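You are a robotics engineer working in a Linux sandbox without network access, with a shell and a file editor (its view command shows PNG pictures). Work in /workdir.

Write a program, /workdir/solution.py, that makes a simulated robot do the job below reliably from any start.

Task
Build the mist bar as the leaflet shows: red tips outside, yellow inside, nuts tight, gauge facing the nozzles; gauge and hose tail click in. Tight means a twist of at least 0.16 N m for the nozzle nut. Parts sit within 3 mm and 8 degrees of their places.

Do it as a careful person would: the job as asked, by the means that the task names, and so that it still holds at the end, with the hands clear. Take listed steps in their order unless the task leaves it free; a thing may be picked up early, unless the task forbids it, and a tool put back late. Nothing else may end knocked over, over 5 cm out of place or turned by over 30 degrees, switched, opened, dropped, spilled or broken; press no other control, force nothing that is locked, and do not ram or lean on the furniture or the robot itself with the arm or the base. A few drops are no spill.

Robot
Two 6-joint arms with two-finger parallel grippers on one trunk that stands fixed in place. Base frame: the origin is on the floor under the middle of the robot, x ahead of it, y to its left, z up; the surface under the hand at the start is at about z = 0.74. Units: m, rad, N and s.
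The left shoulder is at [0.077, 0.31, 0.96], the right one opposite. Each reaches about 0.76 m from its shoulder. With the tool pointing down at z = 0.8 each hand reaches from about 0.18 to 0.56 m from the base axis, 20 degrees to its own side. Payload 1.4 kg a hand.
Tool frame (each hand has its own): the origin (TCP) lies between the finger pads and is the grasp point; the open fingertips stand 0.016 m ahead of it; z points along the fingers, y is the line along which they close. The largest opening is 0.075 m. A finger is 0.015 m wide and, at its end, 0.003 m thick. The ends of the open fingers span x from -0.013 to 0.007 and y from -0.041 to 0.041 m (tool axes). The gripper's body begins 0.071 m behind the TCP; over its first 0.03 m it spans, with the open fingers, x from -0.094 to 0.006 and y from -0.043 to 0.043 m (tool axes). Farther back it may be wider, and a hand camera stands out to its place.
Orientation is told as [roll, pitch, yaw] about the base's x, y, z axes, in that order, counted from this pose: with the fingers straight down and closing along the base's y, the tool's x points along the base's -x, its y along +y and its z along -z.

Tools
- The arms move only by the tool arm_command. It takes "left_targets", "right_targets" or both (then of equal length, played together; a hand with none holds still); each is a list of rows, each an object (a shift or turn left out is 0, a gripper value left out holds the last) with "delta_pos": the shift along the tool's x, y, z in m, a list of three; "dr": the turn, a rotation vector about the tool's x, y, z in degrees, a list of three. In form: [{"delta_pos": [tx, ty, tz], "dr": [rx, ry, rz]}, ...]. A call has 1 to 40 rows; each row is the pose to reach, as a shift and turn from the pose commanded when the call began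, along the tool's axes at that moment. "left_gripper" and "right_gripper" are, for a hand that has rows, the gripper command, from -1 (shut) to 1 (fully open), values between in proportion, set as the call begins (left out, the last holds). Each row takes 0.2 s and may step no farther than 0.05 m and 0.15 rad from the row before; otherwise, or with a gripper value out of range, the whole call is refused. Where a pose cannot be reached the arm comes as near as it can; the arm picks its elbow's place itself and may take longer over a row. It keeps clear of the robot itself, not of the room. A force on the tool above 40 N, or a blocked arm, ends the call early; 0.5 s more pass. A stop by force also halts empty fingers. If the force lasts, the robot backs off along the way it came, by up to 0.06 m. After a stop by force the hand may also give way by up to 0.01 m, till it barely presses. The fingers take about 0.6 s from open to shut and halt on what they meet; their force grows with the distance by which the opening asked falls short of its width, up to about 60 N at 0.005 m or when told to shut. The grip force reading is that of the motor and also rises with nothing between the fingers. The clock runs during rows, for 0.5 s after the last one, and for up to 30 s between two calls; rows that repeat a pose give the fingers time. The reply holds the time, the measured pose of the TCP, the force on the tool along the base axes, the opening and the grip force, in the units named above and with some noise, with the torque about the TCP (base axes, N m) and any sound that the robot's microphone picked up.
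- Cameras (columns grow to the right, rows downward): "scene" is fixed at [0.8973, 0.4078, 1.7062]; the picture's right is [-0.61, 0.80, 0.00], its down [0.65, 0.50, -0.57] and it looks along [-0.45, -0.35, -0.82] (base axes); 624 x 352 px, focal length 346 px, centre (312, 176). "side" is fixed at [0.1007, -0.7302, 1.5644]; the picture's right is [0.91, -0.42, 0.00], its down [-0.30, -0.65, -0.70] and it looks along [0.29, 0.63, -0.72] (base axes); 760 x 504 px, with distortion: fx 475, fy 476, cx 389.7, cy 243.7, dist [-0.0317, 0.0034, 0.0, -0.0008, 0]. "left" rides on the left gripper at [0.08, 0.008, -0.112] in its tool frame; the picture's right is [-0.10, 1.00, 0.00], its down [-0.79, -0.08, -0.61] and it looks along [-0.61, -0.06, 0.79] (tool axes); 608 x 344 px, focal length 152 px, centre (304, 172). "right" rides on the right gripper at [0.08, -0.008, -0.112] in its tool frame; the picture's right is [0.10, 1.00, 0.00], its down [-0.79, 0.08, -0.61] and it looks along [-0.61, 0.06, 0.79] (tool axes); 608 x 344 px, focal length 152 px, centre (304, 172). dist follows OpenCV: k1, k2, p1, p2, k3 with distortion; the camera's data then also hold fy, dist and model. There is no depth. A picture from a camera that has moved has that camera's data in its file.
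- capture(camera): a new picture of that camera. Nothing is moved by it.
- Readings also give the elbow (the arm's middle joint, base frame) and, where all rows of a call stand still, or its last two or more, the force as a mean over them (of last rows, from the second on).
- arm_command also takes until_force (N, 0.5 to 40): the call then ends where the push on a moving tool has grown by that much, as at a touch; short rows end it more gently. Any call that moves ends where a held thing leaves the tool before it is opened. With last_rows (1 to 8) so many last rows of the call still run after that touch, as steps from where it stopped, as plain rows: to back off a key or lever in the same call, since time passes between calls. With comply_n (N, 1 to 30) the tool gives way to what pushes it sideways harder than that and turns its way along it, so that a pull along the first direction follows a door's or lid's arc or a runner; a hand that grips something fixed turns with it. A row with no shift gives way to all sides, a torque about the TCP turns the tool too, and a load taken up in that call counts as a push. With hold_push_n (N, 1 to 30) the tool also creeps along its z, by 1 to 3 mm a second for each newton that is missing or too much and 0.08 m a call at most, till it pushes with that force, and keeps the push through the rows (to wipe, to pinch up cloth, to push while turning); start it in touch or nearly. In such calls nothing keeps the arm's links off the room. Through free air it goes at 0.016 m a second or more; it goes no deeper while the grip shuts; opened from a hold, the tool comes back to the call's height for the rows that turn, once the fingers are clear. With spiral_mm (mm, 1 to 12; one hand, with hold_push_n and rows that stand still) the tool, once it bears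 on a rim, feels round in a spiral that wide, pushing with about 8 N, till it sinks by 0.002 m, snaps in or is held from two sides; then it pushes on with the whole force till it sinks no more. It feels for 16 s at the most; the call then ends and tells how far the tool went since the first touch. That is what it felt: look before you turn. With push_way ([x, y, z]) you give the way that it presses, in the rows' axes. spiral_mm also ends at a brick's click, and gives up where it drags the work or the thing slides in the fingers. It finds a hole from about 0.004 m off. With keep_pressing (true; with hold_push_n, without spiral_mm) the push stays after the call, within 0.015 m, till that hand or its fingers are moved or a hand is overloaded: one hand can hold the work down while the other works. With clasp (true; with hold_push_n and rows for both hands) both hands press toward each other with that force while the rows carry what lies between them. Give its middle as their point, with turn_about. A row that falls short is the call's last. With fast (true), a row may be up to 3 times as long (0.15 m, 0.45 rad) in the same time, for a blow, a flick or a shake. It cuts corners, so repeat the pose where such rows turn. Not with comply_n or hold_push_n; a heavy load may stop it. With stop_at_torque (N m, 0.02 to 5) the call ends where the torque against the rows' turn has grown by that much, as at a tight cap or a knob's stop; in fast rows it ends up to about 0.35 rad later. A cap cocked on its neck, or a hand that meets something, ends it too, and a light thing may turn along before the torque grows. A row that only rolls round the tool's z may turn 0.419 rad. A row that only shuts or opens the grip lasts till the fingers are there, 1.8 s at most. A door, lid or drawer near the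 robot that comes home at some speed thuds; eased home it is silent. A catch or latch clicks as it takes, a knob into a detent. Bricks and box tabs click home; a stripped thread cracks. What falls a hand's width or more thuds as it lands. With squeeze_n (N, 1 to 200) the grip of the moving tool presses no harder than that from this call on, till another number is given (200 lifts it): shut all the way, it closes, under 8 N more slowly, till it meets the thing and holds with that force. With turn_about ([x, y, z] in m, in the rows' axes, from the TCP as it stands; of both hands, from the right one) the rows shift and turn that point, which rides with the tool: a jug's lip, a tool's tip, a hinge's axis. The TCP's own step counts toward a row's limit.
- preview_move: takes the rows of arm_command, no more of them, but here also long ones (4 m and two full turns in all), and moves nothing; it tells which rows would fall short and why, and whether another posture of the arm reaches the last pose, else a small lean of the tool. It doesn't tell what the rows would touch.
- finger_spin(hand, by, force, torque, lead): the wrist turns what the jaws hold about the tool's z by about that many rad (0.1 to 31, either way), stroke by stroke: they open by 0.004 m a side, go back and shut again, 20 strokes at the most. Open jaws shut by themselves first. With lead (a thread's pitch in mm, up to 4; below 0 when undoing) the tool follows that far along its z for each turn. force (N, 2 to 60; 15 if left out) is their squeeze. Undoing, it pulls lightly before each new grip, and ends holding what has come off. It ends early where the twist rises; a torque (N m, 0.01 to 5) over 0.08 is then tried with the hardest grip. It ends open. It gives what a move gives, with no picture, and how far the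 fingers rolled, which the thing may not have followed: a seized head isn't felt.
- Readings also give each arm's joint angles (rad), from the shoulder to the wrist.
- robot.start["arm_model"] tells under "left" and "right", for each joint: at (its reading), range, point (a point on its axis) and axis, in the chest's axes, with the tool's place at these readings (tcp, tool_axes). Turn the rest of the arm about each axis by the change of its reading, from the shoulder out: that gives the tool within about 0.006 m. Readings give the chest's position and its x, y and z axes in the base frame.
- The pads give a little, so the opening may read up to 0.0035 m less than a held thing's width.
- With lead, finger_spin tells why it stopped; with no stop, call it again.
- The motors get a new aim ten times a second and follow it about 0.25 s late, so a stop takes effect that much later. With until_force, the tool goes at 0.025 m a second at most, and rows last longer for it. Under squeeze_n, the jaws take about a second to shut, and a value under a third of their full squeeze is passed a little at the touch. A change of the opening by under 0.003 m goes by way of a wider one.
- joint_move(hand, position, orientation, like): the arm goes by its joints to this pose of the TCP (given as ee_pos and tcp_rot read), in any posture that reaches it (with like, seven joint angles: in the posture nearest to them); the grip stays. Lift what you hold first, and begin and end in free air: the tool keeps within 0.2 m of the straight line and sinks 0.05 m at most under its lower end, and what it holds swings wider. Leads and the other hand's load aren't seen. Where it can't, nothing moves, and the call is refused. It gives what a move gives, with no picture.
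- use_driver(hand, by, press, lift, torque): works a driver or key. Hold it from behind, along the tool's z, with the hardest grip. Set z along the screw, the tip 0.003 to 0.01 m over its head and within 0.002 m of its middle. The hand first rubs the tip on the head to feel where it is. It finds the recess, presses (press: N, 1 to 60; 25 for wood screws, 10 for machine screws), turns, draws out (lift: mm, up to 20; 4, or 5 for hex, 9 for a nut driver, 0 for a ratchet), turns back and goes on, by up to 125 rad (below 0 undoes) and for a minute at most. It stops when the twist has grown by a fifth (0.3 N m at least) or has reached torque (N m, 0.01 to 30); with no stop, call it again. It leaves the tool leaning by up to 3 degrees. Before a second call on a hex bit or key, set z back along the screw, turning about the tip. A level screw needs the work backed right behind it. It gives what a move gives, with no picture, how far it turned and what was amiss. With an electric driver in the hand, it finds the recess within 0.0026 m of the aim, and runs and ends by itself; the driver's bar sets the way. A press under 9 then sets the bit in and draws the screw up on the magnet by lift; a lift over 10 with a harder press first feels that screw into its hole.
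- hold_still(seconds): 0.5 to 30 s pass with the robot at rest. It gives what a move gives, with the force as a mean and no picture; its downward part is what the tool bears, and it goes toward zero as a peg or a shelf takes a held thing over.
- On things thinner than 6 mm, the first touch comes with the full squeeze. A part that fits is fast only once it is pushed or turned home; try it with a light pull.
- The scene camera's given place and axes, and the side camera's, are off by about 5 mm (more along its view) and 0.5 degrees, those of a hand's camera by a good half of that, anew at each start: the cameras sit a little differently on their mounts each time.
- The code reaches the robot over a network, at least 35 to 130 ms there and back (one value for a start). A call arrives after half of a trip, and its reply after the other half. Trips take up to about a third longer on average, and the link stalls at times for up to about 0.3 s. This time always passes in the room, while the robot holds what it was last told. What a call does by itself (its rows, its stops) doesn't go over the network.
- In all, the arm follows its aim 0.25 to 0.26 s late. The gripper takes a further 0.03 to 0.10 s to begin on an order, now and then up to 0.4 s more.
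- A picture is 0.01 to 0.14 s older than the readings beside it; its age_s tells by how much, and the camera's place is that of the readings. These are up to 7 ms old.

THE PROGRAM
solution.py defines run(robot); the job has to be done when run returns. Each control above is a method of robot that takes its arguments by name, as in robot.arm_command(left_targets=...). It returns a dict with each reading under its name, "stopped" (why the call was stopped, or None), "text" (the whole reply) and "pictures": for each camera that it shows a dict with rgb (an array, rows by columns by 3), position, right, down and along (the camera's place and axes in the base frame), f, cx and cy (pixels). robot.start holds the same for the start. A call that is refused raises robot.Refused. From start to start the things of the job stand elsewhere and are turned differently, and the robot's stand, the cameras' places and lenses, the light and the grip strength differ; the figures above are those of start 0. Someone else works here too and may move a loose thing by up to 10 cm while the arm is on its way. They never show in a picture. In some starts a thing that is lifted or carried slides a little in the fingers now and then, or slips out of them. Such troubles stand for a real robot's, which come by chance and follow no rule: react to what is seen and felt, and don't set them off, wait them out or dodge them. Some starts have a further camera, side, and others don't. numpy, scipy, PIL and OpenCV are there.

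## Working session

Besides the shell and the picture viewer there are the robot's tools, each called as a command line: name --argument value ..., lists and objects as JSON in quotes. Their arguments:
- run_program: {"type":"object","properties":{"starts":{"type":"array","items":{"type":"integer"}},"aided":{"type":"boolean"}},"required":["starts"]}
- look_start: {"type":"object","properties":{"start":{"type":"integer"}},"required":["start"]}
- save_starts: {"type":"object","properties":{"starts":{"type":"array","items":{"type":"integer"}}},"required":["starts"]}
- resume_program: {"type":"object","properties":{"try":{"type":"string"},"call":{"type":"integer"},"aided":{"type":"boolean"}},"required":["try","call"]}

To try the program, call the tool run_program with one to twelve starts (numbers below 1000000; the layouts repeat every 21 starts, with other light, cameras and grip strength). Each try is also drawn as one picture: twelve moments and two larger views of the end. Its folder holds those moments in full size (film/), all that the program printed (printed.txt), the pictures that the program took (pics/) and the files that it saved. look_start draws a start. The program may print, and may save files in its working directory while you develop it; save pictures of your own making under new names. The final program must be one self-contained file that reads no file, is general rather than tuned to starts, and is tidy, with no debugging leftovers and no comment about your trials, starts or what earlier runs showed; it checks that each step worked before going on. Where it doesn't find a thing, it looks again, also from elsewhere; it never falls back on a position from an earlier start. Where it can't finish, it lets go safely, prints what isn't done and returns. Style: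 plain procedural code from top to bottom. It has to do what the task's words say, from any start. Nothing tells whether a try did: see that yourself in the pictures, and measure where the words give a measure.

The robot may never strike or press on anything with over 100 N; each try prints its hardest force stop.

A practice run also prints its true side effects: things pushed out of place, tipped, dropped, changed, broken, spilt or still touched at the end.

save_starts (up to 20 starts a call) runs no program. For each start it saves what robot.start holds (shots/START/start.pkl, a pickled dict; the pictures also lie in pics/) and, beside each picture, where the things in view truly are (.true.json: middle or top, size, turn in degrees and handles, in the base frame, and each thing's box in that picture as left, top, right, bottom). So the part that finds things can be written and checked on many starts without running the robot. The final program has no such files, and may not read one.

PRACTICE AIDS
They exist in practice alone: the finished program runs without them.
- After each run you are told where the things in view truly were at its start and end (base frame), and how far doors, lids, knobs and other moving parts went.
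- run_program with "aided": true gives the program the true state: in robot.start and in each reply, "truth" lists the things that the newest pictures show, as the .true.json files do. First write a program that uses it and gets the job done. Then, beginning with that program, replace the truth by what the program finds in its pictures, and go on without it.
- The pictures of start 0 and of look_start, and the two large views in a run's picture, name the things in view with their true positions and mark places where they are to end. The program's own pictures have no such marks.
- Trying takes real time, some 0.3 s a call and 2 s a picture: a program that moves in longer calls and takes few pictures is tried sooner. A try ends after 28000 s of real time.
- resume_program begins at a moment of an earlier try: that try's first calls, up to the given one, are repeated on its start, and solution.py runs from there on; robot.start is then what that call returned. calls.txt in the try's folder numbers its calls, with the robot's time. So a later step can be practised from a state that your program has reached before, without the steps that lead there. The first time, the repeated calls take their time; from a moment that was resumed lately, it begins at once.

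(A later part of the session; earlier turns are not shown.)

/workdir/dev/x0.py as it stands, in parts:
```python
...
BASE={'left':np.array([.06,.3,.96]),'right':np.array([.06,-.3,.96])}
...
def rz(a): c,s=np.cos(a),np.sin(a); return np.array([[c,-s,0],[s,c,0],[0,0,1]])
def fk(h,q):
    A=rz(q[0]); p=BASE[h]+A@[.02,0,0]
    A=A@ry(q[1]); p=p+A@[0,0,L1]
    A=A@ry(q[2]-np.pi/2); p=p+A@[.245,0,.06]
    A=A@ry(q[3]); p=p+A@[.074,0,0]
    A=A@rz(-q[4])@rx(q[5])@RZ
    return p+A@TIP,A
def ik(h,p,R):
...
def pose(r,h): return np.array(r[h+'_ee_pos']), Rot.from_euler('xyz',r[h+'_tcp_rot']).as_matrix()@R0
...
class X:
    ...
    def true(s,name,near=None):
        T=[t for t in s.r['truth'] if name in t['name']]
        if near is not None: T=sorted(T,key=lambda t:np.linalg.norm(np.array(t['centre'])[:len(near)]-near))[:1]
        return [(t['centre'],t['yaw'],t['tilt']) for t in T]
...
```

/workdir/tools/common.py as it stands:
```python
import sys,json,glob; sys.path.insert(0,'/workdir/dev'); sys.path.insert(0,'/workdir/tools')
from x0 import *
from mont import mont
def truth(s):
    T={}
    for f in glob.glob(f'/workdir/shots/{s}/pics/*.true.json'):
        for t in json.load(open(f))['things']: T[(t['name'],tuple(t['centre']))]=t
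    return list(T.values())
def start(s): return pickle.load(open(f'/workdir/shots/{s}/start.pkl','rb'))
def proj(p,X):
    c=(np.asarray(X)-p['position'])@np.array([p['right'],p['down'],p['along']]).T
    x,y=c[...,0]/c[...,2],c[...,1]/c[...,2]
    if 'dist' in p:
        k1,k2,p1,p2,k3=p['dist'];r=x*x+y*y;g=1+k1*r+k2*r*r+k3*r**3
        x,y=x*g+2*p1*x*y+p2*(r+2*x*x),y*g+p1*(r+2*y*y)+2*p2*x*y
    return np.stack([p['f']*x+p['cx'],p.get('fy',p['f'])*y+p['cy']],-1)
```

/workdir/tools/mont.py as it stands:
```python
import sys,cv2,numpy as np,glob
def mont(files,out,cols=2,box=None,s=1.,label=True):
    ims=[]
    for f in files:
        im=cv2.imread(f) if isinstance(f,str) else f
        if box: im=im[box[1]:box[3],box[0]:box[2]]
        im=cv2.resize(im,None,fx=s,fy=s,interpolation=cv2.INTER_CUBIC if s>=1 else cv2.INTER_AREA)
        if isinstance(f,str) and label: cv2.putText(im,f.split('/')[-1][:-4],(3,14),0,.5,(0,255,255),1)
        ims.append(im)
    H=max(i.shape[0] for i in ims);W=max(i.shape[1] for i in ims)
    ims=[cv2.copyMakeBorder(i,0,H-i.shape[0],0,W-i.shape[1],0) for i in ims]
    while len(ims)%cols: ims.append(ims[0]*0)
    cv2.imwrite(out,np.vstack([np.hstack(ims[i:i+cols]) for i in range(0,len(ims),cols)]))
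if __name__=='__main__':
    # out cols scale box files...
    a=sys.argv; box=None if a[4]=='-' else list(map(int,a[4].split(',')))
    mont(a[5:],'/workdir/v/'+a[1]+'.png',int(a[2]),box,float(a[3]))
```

View /workdir/v/a.png

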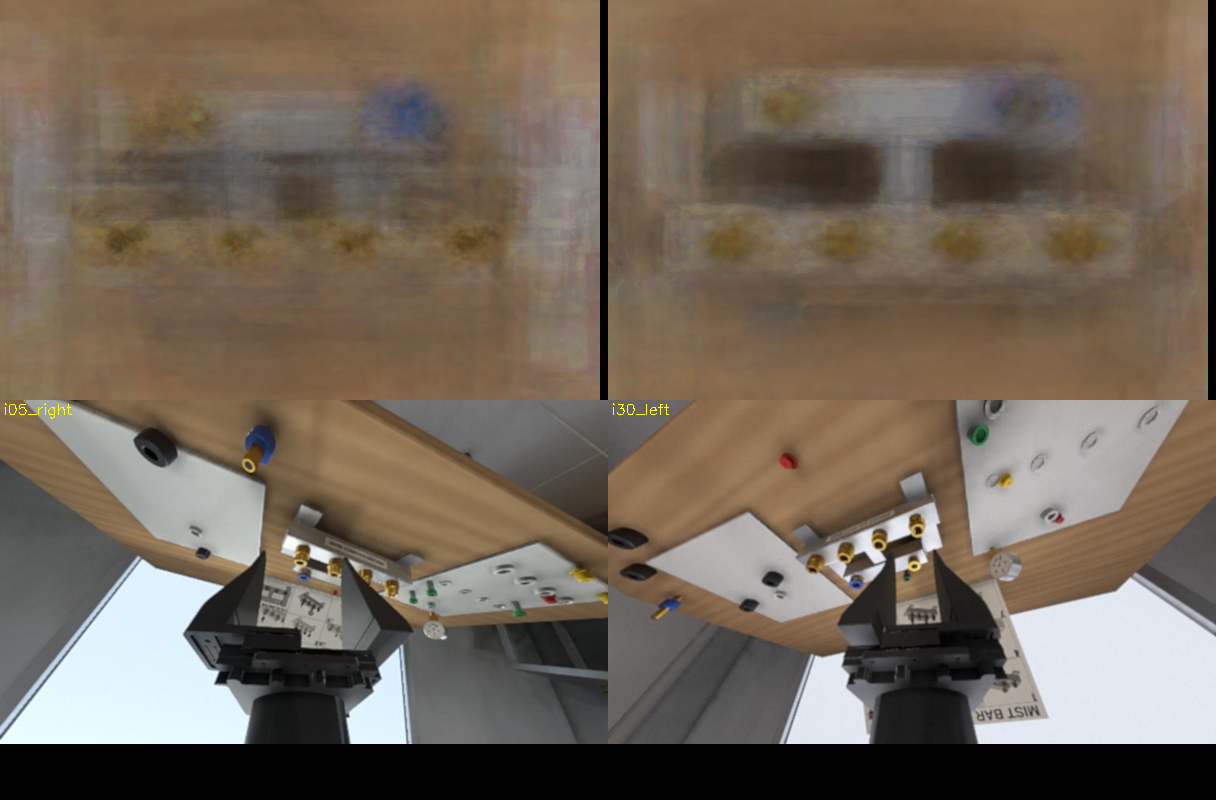

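```bash
cd /workdir; cat > dev/v0.py <<'E'
from x0 import *
def unit(v): return v/np.maximum(np.linalg.norm(v,axis=-1,keepdims=True),1e-12)
def cross(a,b):
    return np.stack([a[...,1]*b[...,2]-a[...,2]*b[...,1],a[...,2]*b[...,0]-a[...,0]*b[...,2],a[...,0]*b[...,1]-a[...,1]*b[...,0]],-1)
def frame(p=(0,0,0),R=np.eye(3)):
    T=np.eye(4);T[:3,:3]=R;T[:3,3]=p;return T
def inv(T): return frame(-T[:3,:3].T@T[:3,3],T[:3,:3].T)
def apply(T,X): return np.asarray(X)@T[:3,:3].T+T[:3,3]
def rot(w): return cv2.Rodrigues(np.asarray(w,float))[0]
def rotvec(R): return Rot.from_matrix(R).as_rotvec()
def shift(d): return frame(d[:3],rot(d[3:]))
def unshift(T): return np.r_[T[:3,3],rotvec(T[:3,:3])]
def camT(p):
    U,_,V=np.linalg.svd(np.array([p['right'],p['down'],p['along']]).T); return frame(p['position'],U@V)
def pix(p,c):
    z=np.maximum(c[...,2],1e-4);x,y=c[...,0]/z,c[...,1]/z
    if 'dist' in p:
        k1,k2,p1,p2,k3=p['dist'];r=np.minimum(x*x+y*y,2);g=1+k1*r+k2*r*r+k3*r**3
        x,y=x*g+2*p1*x*y+p2*(r+2*x*x),y*g+p1*(r+2*y*y)+2*p2*x*y
    return np.stack([p['f']*x+p['cx']-.5,p.get('fy',p['f'])*y+p['cy']-.5],-1)
def cyl(r,z0,z1,col,x=0,y=0,bore=0): return dict(T=frame([x/1e3,y/1e3,(z0+z1)/2e3]),half=np.array([r,r,(z1-z0)/2])/1e3,round=True,col=col,bore=bore/1e3)
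def box(x0,x1,y0,y1,z0,z1,col): return dict(T=frame(np.array([x0+x1,y0+y1,z0+z1])/2e3),half=np.abs([x1-x0,y1-y0,z1-z0])/2e3,round=False,col=col)
def solid_edges(s,eye,step):
    """points, tangents, silhouette flag"""
    e=apply(inv(s['T']),eye);h=s['half'];P=[];D=[];K=[]
    if s['round']:
        r=h[0];a0=np.arctan2(e[1],e[0]);w=np.arccos(min(1,r/max(np.hypot(e[0],e[1]),1e-9)))
        n=max(1,int(round(2*h[2]/step)));z=((np.arange(n)+.5)/n*2-1)*h[2]
        for a in (a0-w,a0+w) if w>0 else ():
            P.append(np.c_[np.full(n,r*np.cos(a)),np.full(n,r*np.sin(a)),z]);D.append(np.tile([0,0,1.],(n,1)));K.append(np.ones(n))
        for sg,rr in ((1,r),(-1,r),(1,s['bore'])):
            facing=e[2]*sg>h[2]
            if rr==0 or (rr<r and not facing): continue
            n=max(10,int(6.28*rr/step));a=(np.arange(n)+.5)/n*2*np.pi-np.pi
            sil=np.abs(a)>w if facing else np.abs(a)<w
            if not facing: a,sil=a[sil],sil[sil]
            c,sn=np.cos(a+a0),np.sin(a+a0)
            P.append(np.c_[rr*c,rr*sn,np.full(len(a),sg*h[2])]);D.append(np.c_[-sn,c,0*c]);K.append(sil*1. if rr==r else np.full(len(a),2))
    else:
        for i in range(3):
            j,k=(i+1)%3,(i+2)%3;n=int(2*h[i]/step/1.5)
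            for sj in(-1,1):
                for sk in(-1,1):
                    seen=int(e[j]*sj>h[j])+int(e[k]*sk>h[k])
                    if seen and n:
                        p=np.zeros((n,3));p[:,i]=((np.arange(n)+.5)/n*2-1)*h[i];p[:,j]=sj*h[j];p[:,k]=sk*h[k]
                        P.append(p);D.append(np.tile(np.eye(3)[i],(n,1)));K.append(np.full(n,2-seen))
    if not P: return np.zeros((0,3)),np.zeros((0,3)),np.zeros(0)
    return apply(s['T'],np.vstack(P)),np.vstack(D)@s['T'][:3,:3].T,np.concatenate(K)
def hidden(solids,P,eye,grow=-2e-4):
    out=np.zeros(len(P),bool)
    for s in solids:
        Ti=inv(s['T']);o=apply(Ti,P);d=apply(Ti,eye)-o+1e-12;h=s['half']+grow
        a,b=(-h-o)/d,(h-o)/d
        lo,hi=np.minimum(a,b).max(1),np.maximum(a,b).min(1)
        if s['round']:
            A=(d[:,:2]**2).sum(1);B=(o[:,:2]*d[:,:2]).sum(1);C=(o[:,:2]**2).sum(1)-h[0]**2
            q=np.sqrt(np.maximum(B*B-A*C,0));lo=np.maximum(lo,(-B-q)/A);hi=np.minimum(hi,(-B+q)/A)
        out|=np.minimum(hi,1)>np.maximum(lo,0)
    return out
def outline(body,T,pic,px=2.5):
    eye=inv(T)[:3,3];parts=[]
    for i,s in enumerate(body):
        step=np.clip(px*apply(T,s['T'][:3,3])[2]/pic['f'],.0015,.008)
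        P,D,K=solid_edges(s,eye,step);parts.append((P,D,K,np.full(len(P),i),np.tile(s['T'][:3,3],(len(P),1))))
    P,D,K,I,C=[np.concatenate(x) for x in zip(*parts)]
    c=apply(T,P);uv=pix(pic,c);H,W=pic['rgb'].shape[:2]
    ok=~hidden(body,P,eye)&(c[:,2]>.015)&(uv>2).all(1)&(uv<[W-3,H-3]).all(1)
    t=unit(pix(pic,apply(T,P+1e-4*D))-uv);n=np.c_[t[:,1],-t[:,0]]
    n*=np.where(((uv-pix(pic,apply(T,P+.01*(C-P))))*n).sum(1)<0,-1,1)[:,None]
    return P[ok],uv[ok],n[ok],K[ok],I[ok]
def sample(img,uv): 
    uv=uv.astype(np.float32); return cv2.remap(img,uv[...,0],uv[...,1],cv2.INTER_CUBIC,borderMode=cv2.BORDER_REPLICATE)
OPP=np.array([[.33,.33,.33],[1,-1,0],[.5,.5,-1]],np.float32)*np.array([[1],[1.5],[1.5]],np.float32)
def feat(pic):
    if 'opp' not in pic: pic['opp']=cv2.GaussianBlur(pic['rgb'].astype(np.float32),(0,0),.6)@OPP.T
    return pic['opp']
def jac(pic,T,P,n):
    c=apply(T,P);g=np.c_[n/c[:,2:],-(n*c[:,:2]).sum(1)/c[:,2]**2]*pic['f']@T[:3,:3]
    return np.c_[g,cross(P,g)]
def match(pic,uv,n,sig):
    s=np.arange(-np.ceil(2.5*sig+1),np.ceil(2.5*sig+1)+.01,.5)
    v=sample(feat(pic),uv[:,None]+s[None,:,None]*n[:,None])
    g=np.linalg.norm(v[:,2:]-v[:,:-2],axis=2);s=s[2:-2]
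    a,b,c=g[:,:-2],g[:,1:-1],g[:,2:]
    peak=(b>a)&(b>=c);at=s+.25*(a-c)/np.minimum(a-2*b+c,-1e-6)*peak
    return at,peak*b*b/(b*b+8.**2)
def fit(pic,body,T,cov,sigs=(4,2.5,1.5,.8,.6),mask=None):
    T0=T;Li=np.linalg.inv(cov)
    for sig in sigs:
        P,uv,n,K,I=outline(body,T,pic)
        if mask is not None:
            ok=~mask[uv[:,1].round().astype(int),uv[:,0].round().astype(int)];P,uv,n,K,I=P[ok],uv[ok],n[ok],K[ok],I[ok]
        if len(P)<6: return None
        at,ev=match(pic,uv,n,sig);J=jac(pic,T,P,n);d=np.zeros(6);d0=unshift(inv(T0)@T)
        for it in range(6):
            w=ev*np.exp(-.5*((at-(J@d)[:,None])/sig)**2);S=w.sum(1)
            m=(w*at).sum(1)/(S+1e-9);wt=S/(S+.25)/sig**2
            A=J.T@(J*wt[:,None])
            d=np.linalg.solve(A+Li,J.T@(wt*m)-Li@d0)
        T=T@shift(d)
    return dict(T=T,info=A,score=w.max(1).mean(),n=len(P),P=P,uv=uv+m[:,None]*n,nrm=n,wt=wt*sig**2,I=I,K=K,res=m-J@d)
def draw(pic,items,s=3,box_=None,pad=15):
    uvs=[outline(b,T,pic,1.5)[1] for b,T in items];al=np.vstack(uvs)
    H,W=pic['rgb'].shape[:2]
    x0,y0,x1,y1=box_ or (*np.maximum(al.min(0)-pad,0).astype(int),*np.minimum(al.max(0)+pad,[W,H]).astype(int))
    if s>20: s=min(s/(x1-x0),s/(y1-y0))
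    im=cv2.resize(pic['rgb'][y0:y1,x0:x1,::-1],None,fx=s,fy=s,interpolation=cv2.INTER_CUBIC)
    for u in al: cv2.circle(im,tuple((((u-[x0,y0]+.5)*s-.5)*8).round().astype(int).tolist()),7,(255,0,255),-1,cv2.LINE_AA,3)
    return im
MP=dict(pitch=58,ny=-20,py=45,px=58,top=40,bot=4,L=120,w=17,L2=80,w2=17,br=13,brt=36,rb=12,zb=56,rt=9.5,zt=70,bore=6.5,rg=12,zg=56,bg=5.5,rh=12,zh=52,rr=12.5,zr=58,bh=6.5,fx=90,fw=12,fy0=-67,fy1=67,ft=3)
def manifold(m=MP):
    g=type('o',(),m);B=[box(-g.L,g.L,g.ny-g.w,g.ny+g.w,g.bot,g.top,'steel'),box(-g.L2,g.L2,g.py-g.w2,g.py+g.w2,g.bot,g.top,'steel'),box(-g.br,g.br,g.ny+g.w,g.py-g.w2,g.bot+4,g.brt,'steel')]
    for s in(-1,1): B.append(box(s*g.fx-g.fw,s*g.fx+g.fw,g.fy0,g.fy1,0,g.ft,'steel'))
    for k in(-1.5,-.5,.5,1.5): B+=[cyl(g.rb,g.top,g.zb,'brass',k*g.pitch,g.ny),cyl(g.rt,g.zb,g.zt,'brass',k*g.pitch,g.ny,g.bore)]
    return B+[cyl(g.rg,g.top,g.zg,'brass',-g.px,g.py,g.bg),cyl(g.rh,g.top,g.zh,'brass',g.px,g.py),cyl(g.rr,g.zh,g.zr,'blue',g.px,g.py,g.bh)]
E
cat > tools/t1.py <<'E'
from common import *
from v0 import *
log,_=pickle.load(open('runs/004_start0/log.pkl','rb'))
M=frame([.515,-.003,.74],rz(np.radians(-89)))
ims=[]
for i in (17,16,14,15):
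    p=log[i]['pic'];T=inv(camT(p))@M
    r=fit(p,manifold(),T,np.diag([.01]*3+[.05]*3)**2,(12,8,6,4,4,2.5,2.5,1.5,1))
    print(r['score'],r['n'],unshift(inv(camT(p))@M@inv(r['T'])))
    ims.append(draw(p,[(manifold(),r['T'])],2.2,(0,0,608,135))[::-1,::-1])
mont(ims,'v/a.png',1)
E
python3 tools/t1.py
```

```text
0.46687417254142266 1114 [-0.0081 -0.0025  0.0033  0.0632 -0.0114  0.0398]
0.4569387663379129 400 [ 0.0016 -0.0004  0.0028  0.0903  0.0113 -0.0621]
0.2844519142138463 934 [ 0.0021 -0.0019 -0.0003 -0.0295 -0.0438 -0.0644]
0.4178089621133159 232 [ 0.007   0.0052  0.0113  0.0915 -0.0755 -0.0958]
```

View /workdir/v/a.png

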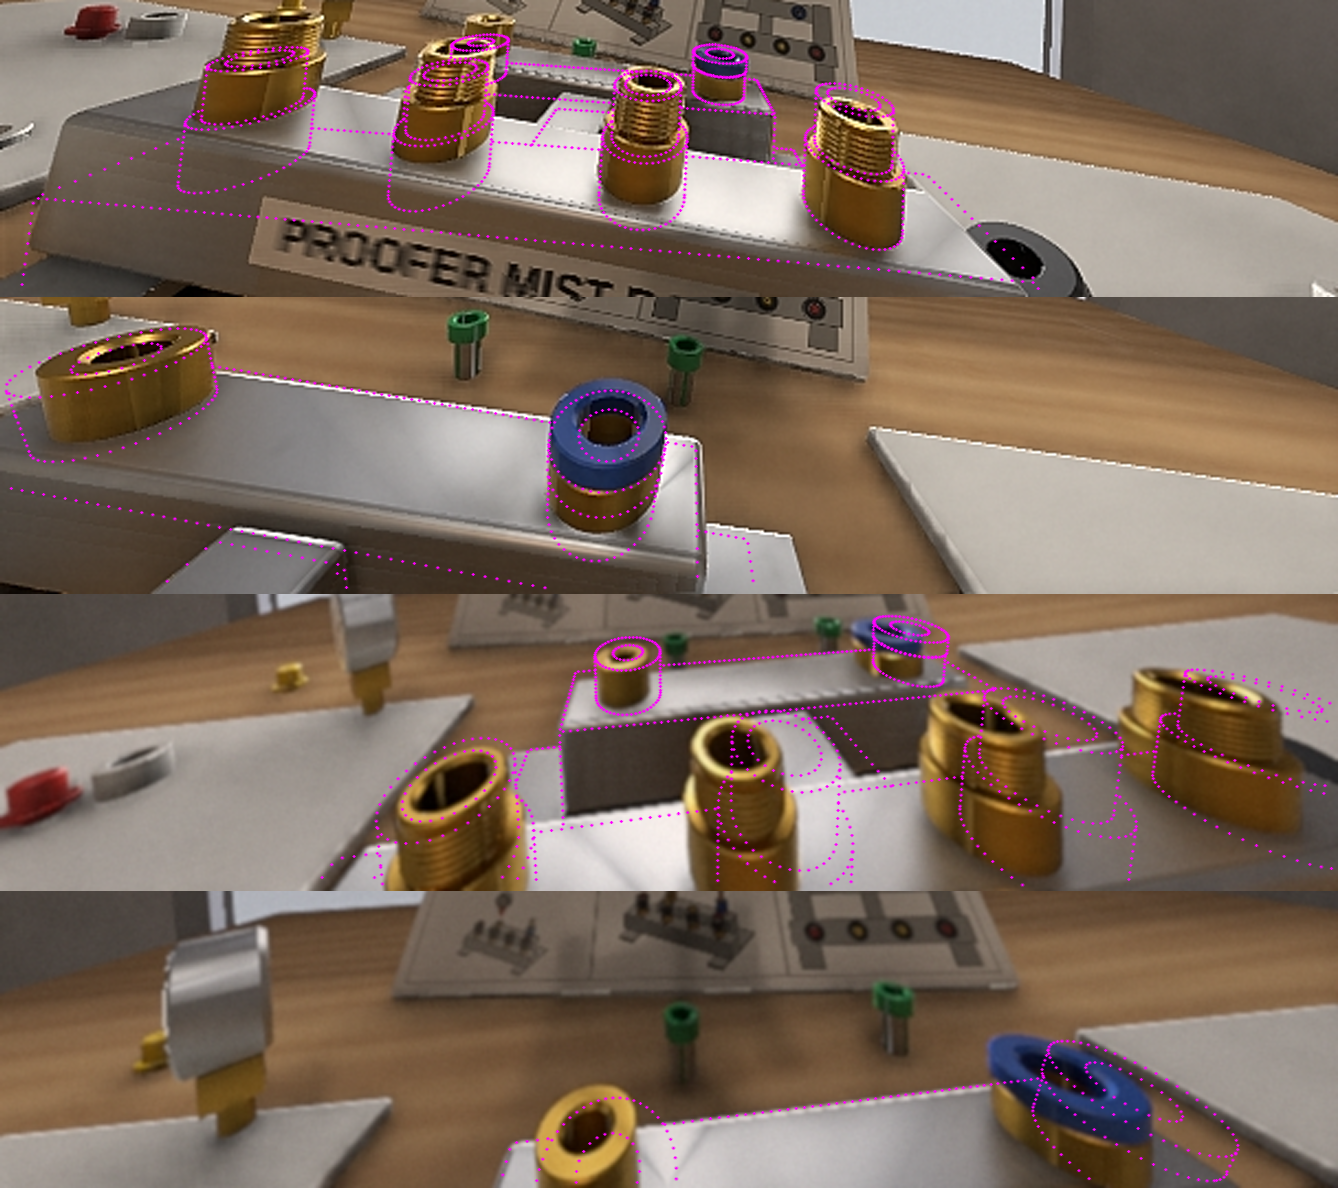

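```bash
cd /workdir; cat > tools/t2.py <<'E'
from common import *
from v0 import *
rows={}; tiles={}
for s in range(24):
    d=start(s)
    for c,p in d['pictures'].items():
        if c not in('scene','side'): continue
        T=json.load(open(f'shots/{s}/pics/000_{c}.true.json'))['things']
        im=p['rgb'].astype(np.float32);L=np.log(im+8)
        a=L[...,0]-L[...,1];b=L[...,1]-L[...,2]
        m=[t for t in truth(s) if 'manif' in t['name']][0]
        X=np.random.default_rng(0).uniform(-1,1,(3000,3))*[.15,.4,0]+[*m['centre'][:2],.74]
        uv=proj(p,X).astype(int);H,W=a.shape;uv=uv[(uv>=0).all(1)&(uv<[W,H]).all(1)]
        A,B,V=a[uv[:,1],uv[:,0]],b[uv[:,1],uv[:,0]],im[uv[:,1],uv[:,0],1];k=(A>.12)&(B>.15)
        w=np.median(A[k]),np.median(B[k]),np.median(V[k]);rows.setdefault('wood',[]).append(w)
        rows.setdefault('woodspread',[]).append([np.percentile(A[k],95)-w[0],np.percentile(B[k],95)-w[1],np.percentile(V[k],3)/w[2]])
        for t in T:
            if 'box' not in t: continue
            x0,y0,x1,y1=t['box'];sl=np.s_[y0:y1+1,x0:x1+1]
            sc={'red spray tip':a,'yellow spray tip':b,'nozzle strainer':-a,'hose tail':-b-a,'nozzle nut':-L[...,1],'mist bar manifold':b}.get(t['name'])
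            cx,cy=(x0+x1)//2,(y0+y1)//2
            if 16<=cx<W-16 and 16<=cy<H-16: tiles.setdefault(t['name'],[]).append(p['rgb'][cy-16:cy+16,cx-16:cx+16,::-1])
            if sc is None or sc[sl].size<9: continue
            k=sc[sl]>=np.percentile(sc[sl],98 if 'mani' in t['name'] else 85)
            rows.setdefault(t['name'],[]).append([np.median(a[sl][k])-w[0],np.median(b[sl][k])-w[1],np.median(im[sl][k].max(1))/w[2]])
for k,v in rows.items(): print(k,np.percentile(v,[3,50,97],axis=0).T.round(2).tolist())
ims=[]
for k in ('red spray tip','yellow spray tip','nozzle strainer','hose tail','nozzle nut','pressure gauge'):
    v=tiles[k];ims+=[v[i] for i in np.linspace(0,len(v)-1,13).astype(int)]
mont(ims,'v/a.png',13,s=3)
E
python3 tools/t2.py
```

```text
wood [[0.17, 0.23, 0.27], [0.24, 0.3, 0.35], [73.23, 102.0, 153.85]]
woodspread [[0.03, 0.03, 0.05], [0.03, 0.06, 0.23], [0.33, 0.43, 0.62]]
mist bar manifold [[0.05, 0.11, 0.17], [0.44, 0.74, 0.97], [0.64, 0.82, 1.03]]
nozzle strainer [[-1.34, -1.0, -0.69], [0.11, 0.23, 0.43], [0.46, 0.72, 1.02]]
red spray tip [[0.69, 0.95, 1.31], [-0.27, -0.16, 0.14], [0.6, 0.89, 1.28]]
yellow spray tip [[-0.05, 0.02, 0.09], [0.65, 1.16, 1.84], [0.65, 1.07, 1.47]]
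nozzle nut [[-0.22, -0.1, 0.16], [-0.33, -0.24, 0.0], [0.06, 0.19, 0.33]]
hose tail [[-0.63, -0.5, -0.38], [-0.9, -0.84, -0.73], [0.67, 0.88, 1.21]]
```

View /workdir/v/a.png

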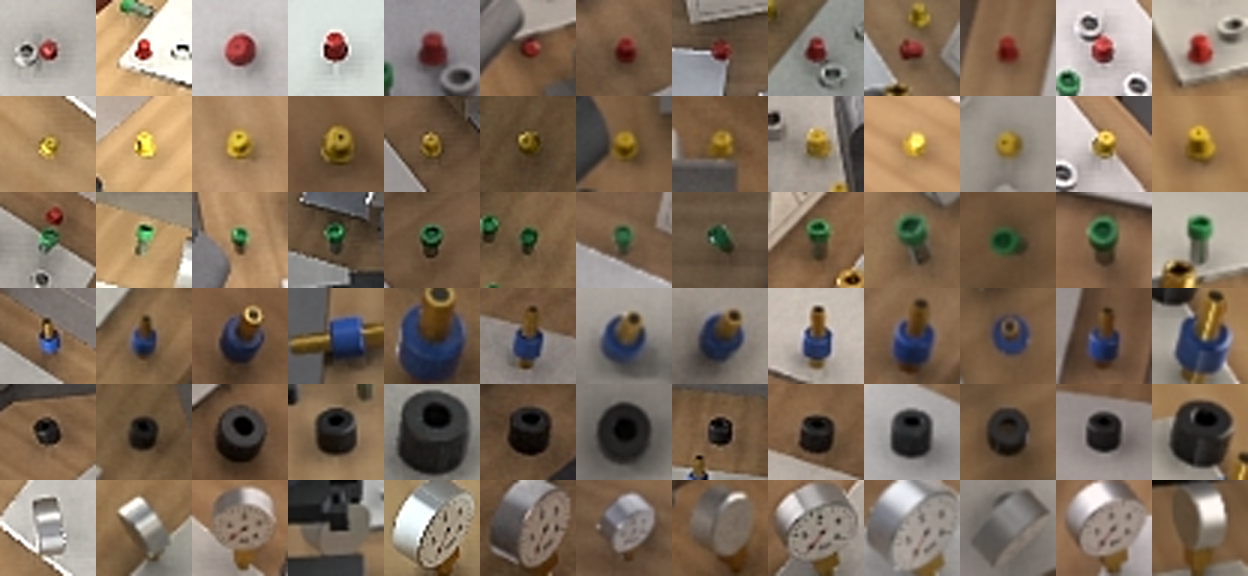

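```bash
cd /workdir; cat > tools/t3.py <<'E'
from common import *
from v0 import *
from scipy.optimize import least_squares
def blobs(p):
    L=np.log(cv2.GaussianBlur(p['rgb'].astype(np.float32),(0,0),.6)+8);a=L[...,0]-L[...,1];b=L[...,1]-L[...,2];out={}
    for k,m in dict(g=(a<-.25)&(b>.1),r=(a>.65)&(b<.6),y=(b>.68)&(a>0)&(a<.6),b=(b<-.28)&(a<-.08)).items():
        n,l,st,c=cv2.connectedComponentsWithStats(cv2.morphologyEx(m.astype(np.uint8),cv2.MORPH_CLOSE,np.ones((3,3))))
        out[k]=c[1:][st[1:,4]>=5]
    return out
def marks(s):
    Ls=[]
    for t in truth(s):
        c=np.array(t['centre']);n=t['name']
        if t['tilt']: continue
        if 'strainer' in n: Ls.append(('g',c+[0,0,.011]))
        if 'tip' in n: Ls.append((n[0],c))
        if 'hose' in n: Ls.append(('b',c-[0,0,.005]))
        if 'manif' in n:
            M=frame([*c[:2],.74],rz(np.radians(t['yaw'])))
            Ls+=[('y',apply(M,[k*.058,-.02,.055])) for k in(-1.5,-.5,.5,1.5)]+[('y',apply(M,[-.058,.045,.05])),('b',apply(M,[.058,.045,.056]))]
    return [l[0] for l in Ls],np.array([l[1] for l in Ls]),M
if __name__=='__main__':
  res={}
  for s in (0,1,3):
    log,_=pickle.load(open(f'runs/005_start{s}/log.pkl','rb'));K,Xw,M=marks(s)
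    for h in BASE:
        V=[l for l in log if l['cam']==h and ik(h,*pose(l['read'],h)) is not None]
        for l in V: l['b']=blobs(l['pic']);l['q']=ik(h,*pose(l['read'],h))
        mount=inv(frame(*pose(V[0]['read'],h)))@camT(V[0]['pic'])
        def cam(x,l): return frame(*fk(h,l['q']+x[:6]))@shift(x[6:12])@mount
        x=np.zeros(12)
        for thr in (30,20,15,10,6,4):
            for l in V:
                c=apply(inv(cam(x,l)),Xw);uv=pix(l['pic'],c);l['m']=[]
                for i,k in enumerate(K):
                    if len(l['b'][k]) and c[i,2]>.03:
                        d=np.linalg.norm(l['b'][k]-uv[i],axis=1)*c[i,2]/np.linalg.norm(c[i])
                        if d.min()<thr: l['m'].append((i,*l['b'][k][d.argmin()]))
                l['m']=np.array(l['m']).reshape(-1,3)
            def f(x): return np.concatenate([(pix(l['pic'],apply(inv(cam(x,l)),Xw[l['m'][:,0].astype(int)]))-l['m'][:,1:]).ravel() for l in V]+[x/np.r_[[.03]*6,[.003]*3,[.03]*3]])
            x=least_squares(f,x,loss='cauchy',f_scale=thr/4).x
        print(s,h,'dq',np.degrees(x[:6]).round(2),'mount',(x[6:9]*1e3).round(1),np.degrees(x[9:]).round(2),'med',np.median(np.abs(f(x))).round(2),len(f(x))//2)
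        for l in V: l['C']=cam(x,l);l['M']=M;l['mount']=mount
        res[s,h]=V
  print(mount)
  pickle.dump(res,open('v/cal.pkl','wb'))
E
python3 tools/t3.py
```

```text
0 left dq [-1.4  -0.14 -1.66 -0.15 -0.88  0.07] mount [ 5.9  1.1 -4.3] [ 0.22 -0.47 -0.2 ] med 1.34 176
0 right dq [-0.04  1.84 -1.69  2.04  1.35 -0.74] mount [ 0.4 -1.4 -3.6] [ 0.02  0.46 -0.35] med 0.86 254
1 left dq [-0.06  1.88 -1.28  1.36 -2.37  0.31] mount [  0.8  -2.2 -10.2] [0.1  0.84 0.8 ] med 0.83 191
1 right dq [-1.9   2.31 -1.22  2.42 -0.88  1.36] mount [-3.8  1.1 -6.8] [0.18 1.65 0.71] med 1.03 238
3 left dq [-0.48  0.26  0.5  -0.69 -2.21  0.56] mount [-3.8 -2.1 -4.9] [-0.04  0.54  1.96] med 0.85 222
3 right dq [-0.63  1.84 -1.77  3.07  1.53 -0.91] mount [-3.1 -0.7  0.5] [-0.36  0.96 -0.62] med 1.05 189
[[ 0.0967 -0.7869 -0.6095  0.0782]
 [ 0.9953  0.0769  0.0587 -0.0066]
 [ 0.0007 -0.6123  0.7906 -0.1109]
 [ 0.      0.      0.      1.    ]]
```

```bash
cd /workdir; cat > tools/t4.py <<'E'
from common import *
from v0 import *
res=pickle.load(open('v/cal.pkl','rb'))
def handmask(pic,mount,gap):
    m=np.zeros(pic['rgb'].shape[:2],np.uint8)
    for s in(-1,1):
        P=[(x,s*(gap/2+y),z) for x,y,z in [(.008,-.002,.018),(.008,.006,.018),(-.008,-.002,.018),(-.008,.006,.018),(.008,-.002,-.07),(.008,.025,-.07),(-.09,-.002,-.07),(-.09,.025,-.07)]]
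        cv2.fillConvexPoly(m,cv2.convexHull(pix(pic,apply(inv(mount),P)).astype(np.int32)),1)
    m[235:,170:440]=1
    return cv2.dilate(m,np.ones((5,5)))>0
def bundle(V,build,m,keys,iters,cov,first=(4,2.5,1.5),sd=3):
    m0=dict(m)
    for it in range(iters):
        B=build(m);Bs=[build({**m,k:m[k]+.1}) for k in keys];H=np.eye(len(keys))/sd**2;g=np.array([m0[k]-m[k] for k in keys])/sd**2;sc=[]
        for l in V:
            r=fit(l['pic'],B,l['T'],cov,first if it<2 else (2,1.2) if it<iters-3 else (1,.6),l['mask'])
            l['r']=r
            if r is None: continue
            l['T']=r['T'];sc.append(r['score']);J=jac(l['pic'],r['T'],r['P'],r['nrm']);G=np.zeros((len(J),len(keys)))
            for i,s in enumerate(B):
                k=r['I']==i;u=apply(inv(s['T']),r['P'][k]);bo=(r['K'][k]==2)[:,None]
                for j,B2 in enumerate(Bs):
                    s2=B2[i];f=np.where(bo,[s2.get('bore',0)/(s.get('bore') or 1)]*2+[s2['half'][2]/s['half'][2]],s2['half']/s['half'])
                    G[k,j]=((apply(s2['T'],u*f)-r['P'][k])*J[k,:3]).sum(1)*10
            w=r['wt'][:,None]*(r['score']>.35);A=np.linalg.inv(J.T@(J*w)+np.linalg.inv(cov));C=G.T@(J*w)
            H+=G.T@(G*w)-C@A@C.T;g+=G.T@(w[:,0]*r['res'])-C@A@J.T@(w[:,0]*r['res'])
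        d=np.linalg.solve(H,g)
        for k,x in zip(keys,d): m[k]+=x*1.3
    print(np.percentile(sc,[10,50,90]).round(2),{k:round(float(v),2) for k,v in m.items()})
    return m
if __name__=='__main__':
    V=[]
    for (s,h),L in res.items():
        for l in L[1:]:
            l['T']=inv(l['C'])@l['M'];l['mask']=handmask(l['pic'],l['mount'],l['read'][h+'_finger_gap']);l['s']=s;V.append(l)
    m=bundle(V,manifold,dict(MP,top=42,pitch=57),[k for k in MP if k not in('L','zt','ny')],10,np.diag([.004]*3+[.02]*3)**2)
    pickle.dump((V,m),open('v/cal2.pkl','wb'))
    W=sorted([l for l in V if l['r']],key=lambda l:-l['r']['n'])
    mont([draw(l['pic'],[(manifold(m),l['T'])],620) for l in W[:12:3]],'v/a.png',2)
E
time python3 tools/t4.py
```

```text
[0.53 0.59 0.68] {'pitch': 58.7, 'ny': -20.0, 'py': 48.58, 'px': 58.63, 'top': 43.79, 'bot': 11.61, 'L': 120.0, 'w': 17.1, 'L2': 81.63, 'w2': 16.25, 'br': 11.78, 'brt': 38.79, 'rb': 11.58, 'zb': 58.12, 'rt': 9.6, 'zt': 70.0, 'bore': 6.01, 'rg': 10.57, 'zg': 60.11, 'bg': 4.77, 'rh': 12.19, 'zh': 55.55, 'rr': 13.05, 'zr': 60.11, 'bh': 6.71, 'fx': 92.17, 'fw': 10.97, 'fy0': -64.33, 'fy1': 75.54, 'ft': 3.4}
real	0m52.872s
user	0m50.348s
sys	0m1.881s
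```

View /workdir/v/a.png

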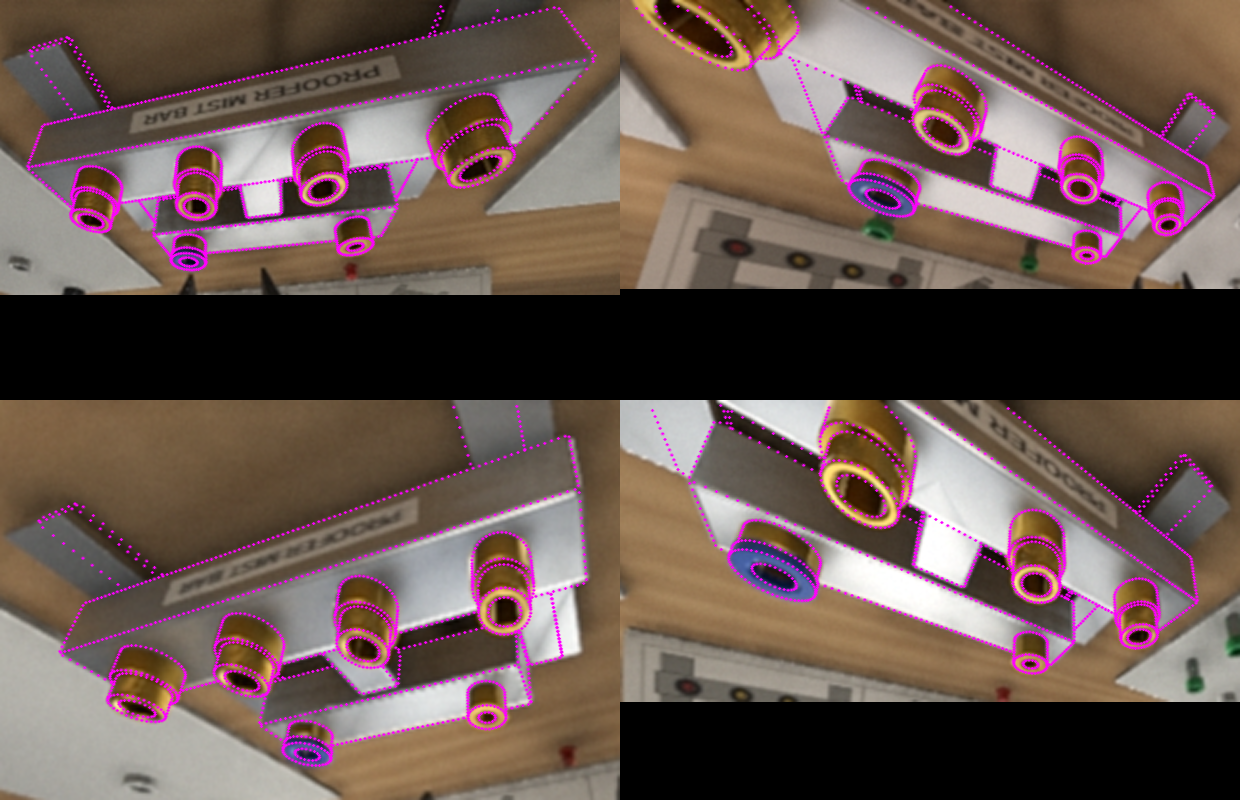

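```bash
cd /workdir; cat > tools/t5.py <<'E'
from t4 import *
V,m=pickle.load(open('v/cal2.pkl','rb'))
m.update(fx=97,fw=15,fy0=-62,fy1=72)
m=bundle(V,manifold,m,[k for k in MP if k not in('pitch','zt','ny')],9,np.diag([.004]*3+[.02]*3)**2,first=(3,2,1.5))
pickle.dump((V,m),open('v/cal3.pkl','wb'))
E
python3 tools/t5.py
cat > tools/t6.py <<'E'
from t4 import *
from scipy.optimize import least_squares
V,m=pickle.load(open('v/cal3.pkl','rb'))
def chain(h,q):
    A=rz(q[0]); p=BASE[h]+A@[.02,0,0];ax=[[0,0,1],A[:,1]];pt=[BASE[h],p]
    A=A@ry(q[1]); p=p+A@[0,0,L1];ax+=[A[:,1]];pt+=[p]
    A=A@ry(q[2]-np.pi/2); p=p+A@[.245,0,.06];ax+=[A[:,1]];pt+=[p]
    A=A@ry(q[3]); p=p+A@[.074,0,0];ax+=[-A[:,2]];pt+=[p]
    A=A@rz(-q[4]);ax+=[A[:,0]];pt+=[p];A=A@rx(q[5])@RZ
    return np.array(ax),np.array(pt),A
def grav(h,q):
    ax,pt,A=chain(h,q);ms=[(1,1.3,(pt[1]+pt[2])/2),(2,1.,(pt[2]+pt[3])/2),(3,.45,(pt[3]+pt[4])/2),(4,.4,pt[4]),(5,.7,pt[4]+A@[.005,0,.08])]
    return np.array([sum(np.cross(c-pt[i],[0,0,-9.8*w])@ax[i] for k,w,c in ms if k>=i) for i in range(6)])
if __name__=='__main__':
  for s in (0,1,3):
    _,mv=pickle.load(open(f'runs/005_start{s}/log.pkl','rb'));cm={r['clock']:c for h,c,r in mv}
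    for h in BASE:
        W=[l for l in V if l['s']==s and l['cam']==h and l['r'] and l['r']['score']>.5 and l['r']['n']>150]
        for l in W: l['g']=grav(h,l['q']);l['e']=ik(h,*cm[l['read']['clock']])-l['q']
        for mode in range(3):
            def f(x,raw=False):
                o=[]
                for l in W:
                    q=l['q']+x[:6]+x[16:22]*l['g']*(mode>0)+x[22:28]*np.tanh(l['e']/.003)*(mode>1)
                    T=l['T'].copy();T[:3,3]*=1+x[15]
                    C=l['M']@shift([x[12],x[13],0,0,0,x[14]])@inv(T)
                    o.append(unshift(inv(frame(*fk(h,q))@l['mount']@shift(x[6:12]))@C))
                o=np.array(o)
                return o if raw else np.r_[(o/np.r_[[.001]*3,[.005]*3]).ravel(),x/np.r_[[.03]*6,[.003]*3,[.005]*3,.003,.003,.01,.02,[.02]*12]]
            x=least_squares(f,np.zeros(28),loss='soft_l1').x;o=f(x,True)
            print(s,h[0],len(W),'rms',(1.48*np.median(abs(o),0)*1e3).round(1),'dq',(x[:6]*1e3).round(0),*(['mnt',(x[6:12]*1e3).round(1),'man',(x[12:16]*1e3).round(1),'\n      k',(x[17:22]*1e3).round(1),'bl',(x[22:]*1e3).round(1)] if mode==2 else []))
E
time python3 tools/t6.py
```

```text
[0.56 0.63 0.72] {'pitch': 58.7, 'ny': -20.0, 'py': 48.57, 'px': 58.63, 'top': 43.76, 'bot': 11.53, 'L': 119.89, 'w': 17.11, 'L2': 81.61, 'w2': 16.25, 'br': 11.78, 'brt': 38.74, 'rb': 11.59, 'zb': 58.26, 'rt': 9.6, 'zt': 70.0, 'bore': 6.0, 'rg': 10.58, 'zg': 60.05, 'bg': 4.75, 'rh': 12.18, 'zh': 55.54, 'rr': 13.05, 'zr': 60.11, 'bh': 6.71, 'fx': 99.12, 'fw': 16.14, 'fy0': -66.73, 'fy1': 69.68, 'ft': 9.39}
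0 l 20 rms [0.9 1.1 0.7 4.2 3.5 2. ] dq [-10.   1. -10. -69. -29.  14.]
0 l 20 rms [0.9 1.1 0.6 2.4 2.5 1.9] dq [-10. -11. -17. -68. -30.  14.]
0 l 20 rms [0.6 0.8 0.4 2.8 1.3 1.8] dq [-11.  -4. -19. -68. -30.  12.] mnt [ 0.2  0.3 -5.4  2.4 -4.7 -2.7] man [ 1.  20.1 -4.6 -7.7] 
      k [ 0.6  1.6 -3.8  5.7  0.2] bl [-2.8 -0.2  0.1 -0.3 -1.5  0.5]
0 r 22 rms [1.  1.7 0.5 4.2 2.  2.3] dq [ 9. -5.  9. 32. 34. -8.]
0 r 22 rms [1.1 1.1 0.4 2.6 2.4 2.4] dq [ 10. -17. -17.  35.  34.  -8.]
0 r 22 rms [0.6 0.8 0.3 2.3 2.8 2.5] dq [  8.  -7. -36.  34.  34.  -8.] mnt [ 0.7 -5.1 -0.5 -2.6  2.   0.9] man [ 1.3 -7.8 -4.3 -7. ] 
      k [ 0.5  7.9  0.4 18.8 -0.5] bl [-2.9 -1.   0.7  1.4 -0.8  0. ]
1 l 22 rms [1.2 1.  0.9 3.4 1.5 3.9] dq [ -7.  -2.  13.  31. -47.  16.]
1 l 22 rms [1.2 1.  1.  3.9 1.6 3. ] dq [ -7.   5.  -7.  31. -46.  15.]
1 l 22 rms [0.5 0.7 0.6 4.  3.9 2.5] dq [ -6.   7. -11.  32. -46.  14.] mnt [-1.8 -0.8 -5.4  5.3 -1.4  0. ] man [-3.3 -8.9 -4.5 -9.9] 
      k [-0.2  2.9  1.9 -0.7 -0.3] bl [-3.7 -1.8 -0.  -0.1 -0.7  0.4]
1 r 22 rms [1.3 1.4 1.1 3.  4.2 2.4] dq [-11.   7.  13.  48.   0.  61.]
1 r 22 rms [1.4 1.3 1.1 1.6 4.6 2.8] dq [-10. -13.   7.  47.   0.  61.]
1 r 22 rms [0.7 1.5 0.6 1.8 3.4 3.5] dq [-12.  -4.   1.  50.   0.  61.] mnt [-1.2 -1.2  0.1  2.5 -0.9  0.8] man [  0.5  -9.9 -15.4  -8.4] 
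      k [1.  1.4 3.8 5.4 0.4] bl [-3.3 -0.4 -0.4 -1.  -1.4  0.5]
3 l 21 rms [1.4 0.9 0.7 4.7 4.7 3.5] dq [-10.   2.   3.   1. -43.  44.]
3 l 21 rms [1.3 0.9 0.7 4.  4.4 3. ] dq [-11.   5.  -6.   1. -43.  44.]
3 l 21 rms [1.1 1.3 0.5 3.2 4.1 2.7] dq [ -1.  -1.  -7.   2. -43.  43.] mnt [-1.8  2.3 -1.  -1.1  0.4  2. ] man [-1.9 -1.8 -5.1 -6.9] 
      k [ 0.4  1.7  1.9 -6.8  0.4] bl [-11.3  -1.3   0.2  -0.4  -1.3  -0.5]
3 r 20 rms [1.2 1.1 0.9 4.5 3.7 2.9] dq [ -1.  11. -12.  66.  29. -22.]
3 r 20 rms [1.4 1.1 0.8 2.5 3.8 2.8] dq [ -1.   7.  -4.  65.  29. -22.]
3 r 20 rms [0.9 0.9 0.5 2.4 2.7 2.9] dq [ -0.  11.  -6.  68.  29. -20.] mnt [ 0.  -2.9  2.6 -0.5  3.1  1.5] man [  1.5 -11.   -7.   -5.8] 
      k [ 0.4 -2.8 10.4  9.8  0. ] bl [-3.3 -1.  -1.  -1.2 -2.6  0.1]
real	0m34.730s
user	0m34.138s
sys	0m0.510s
```

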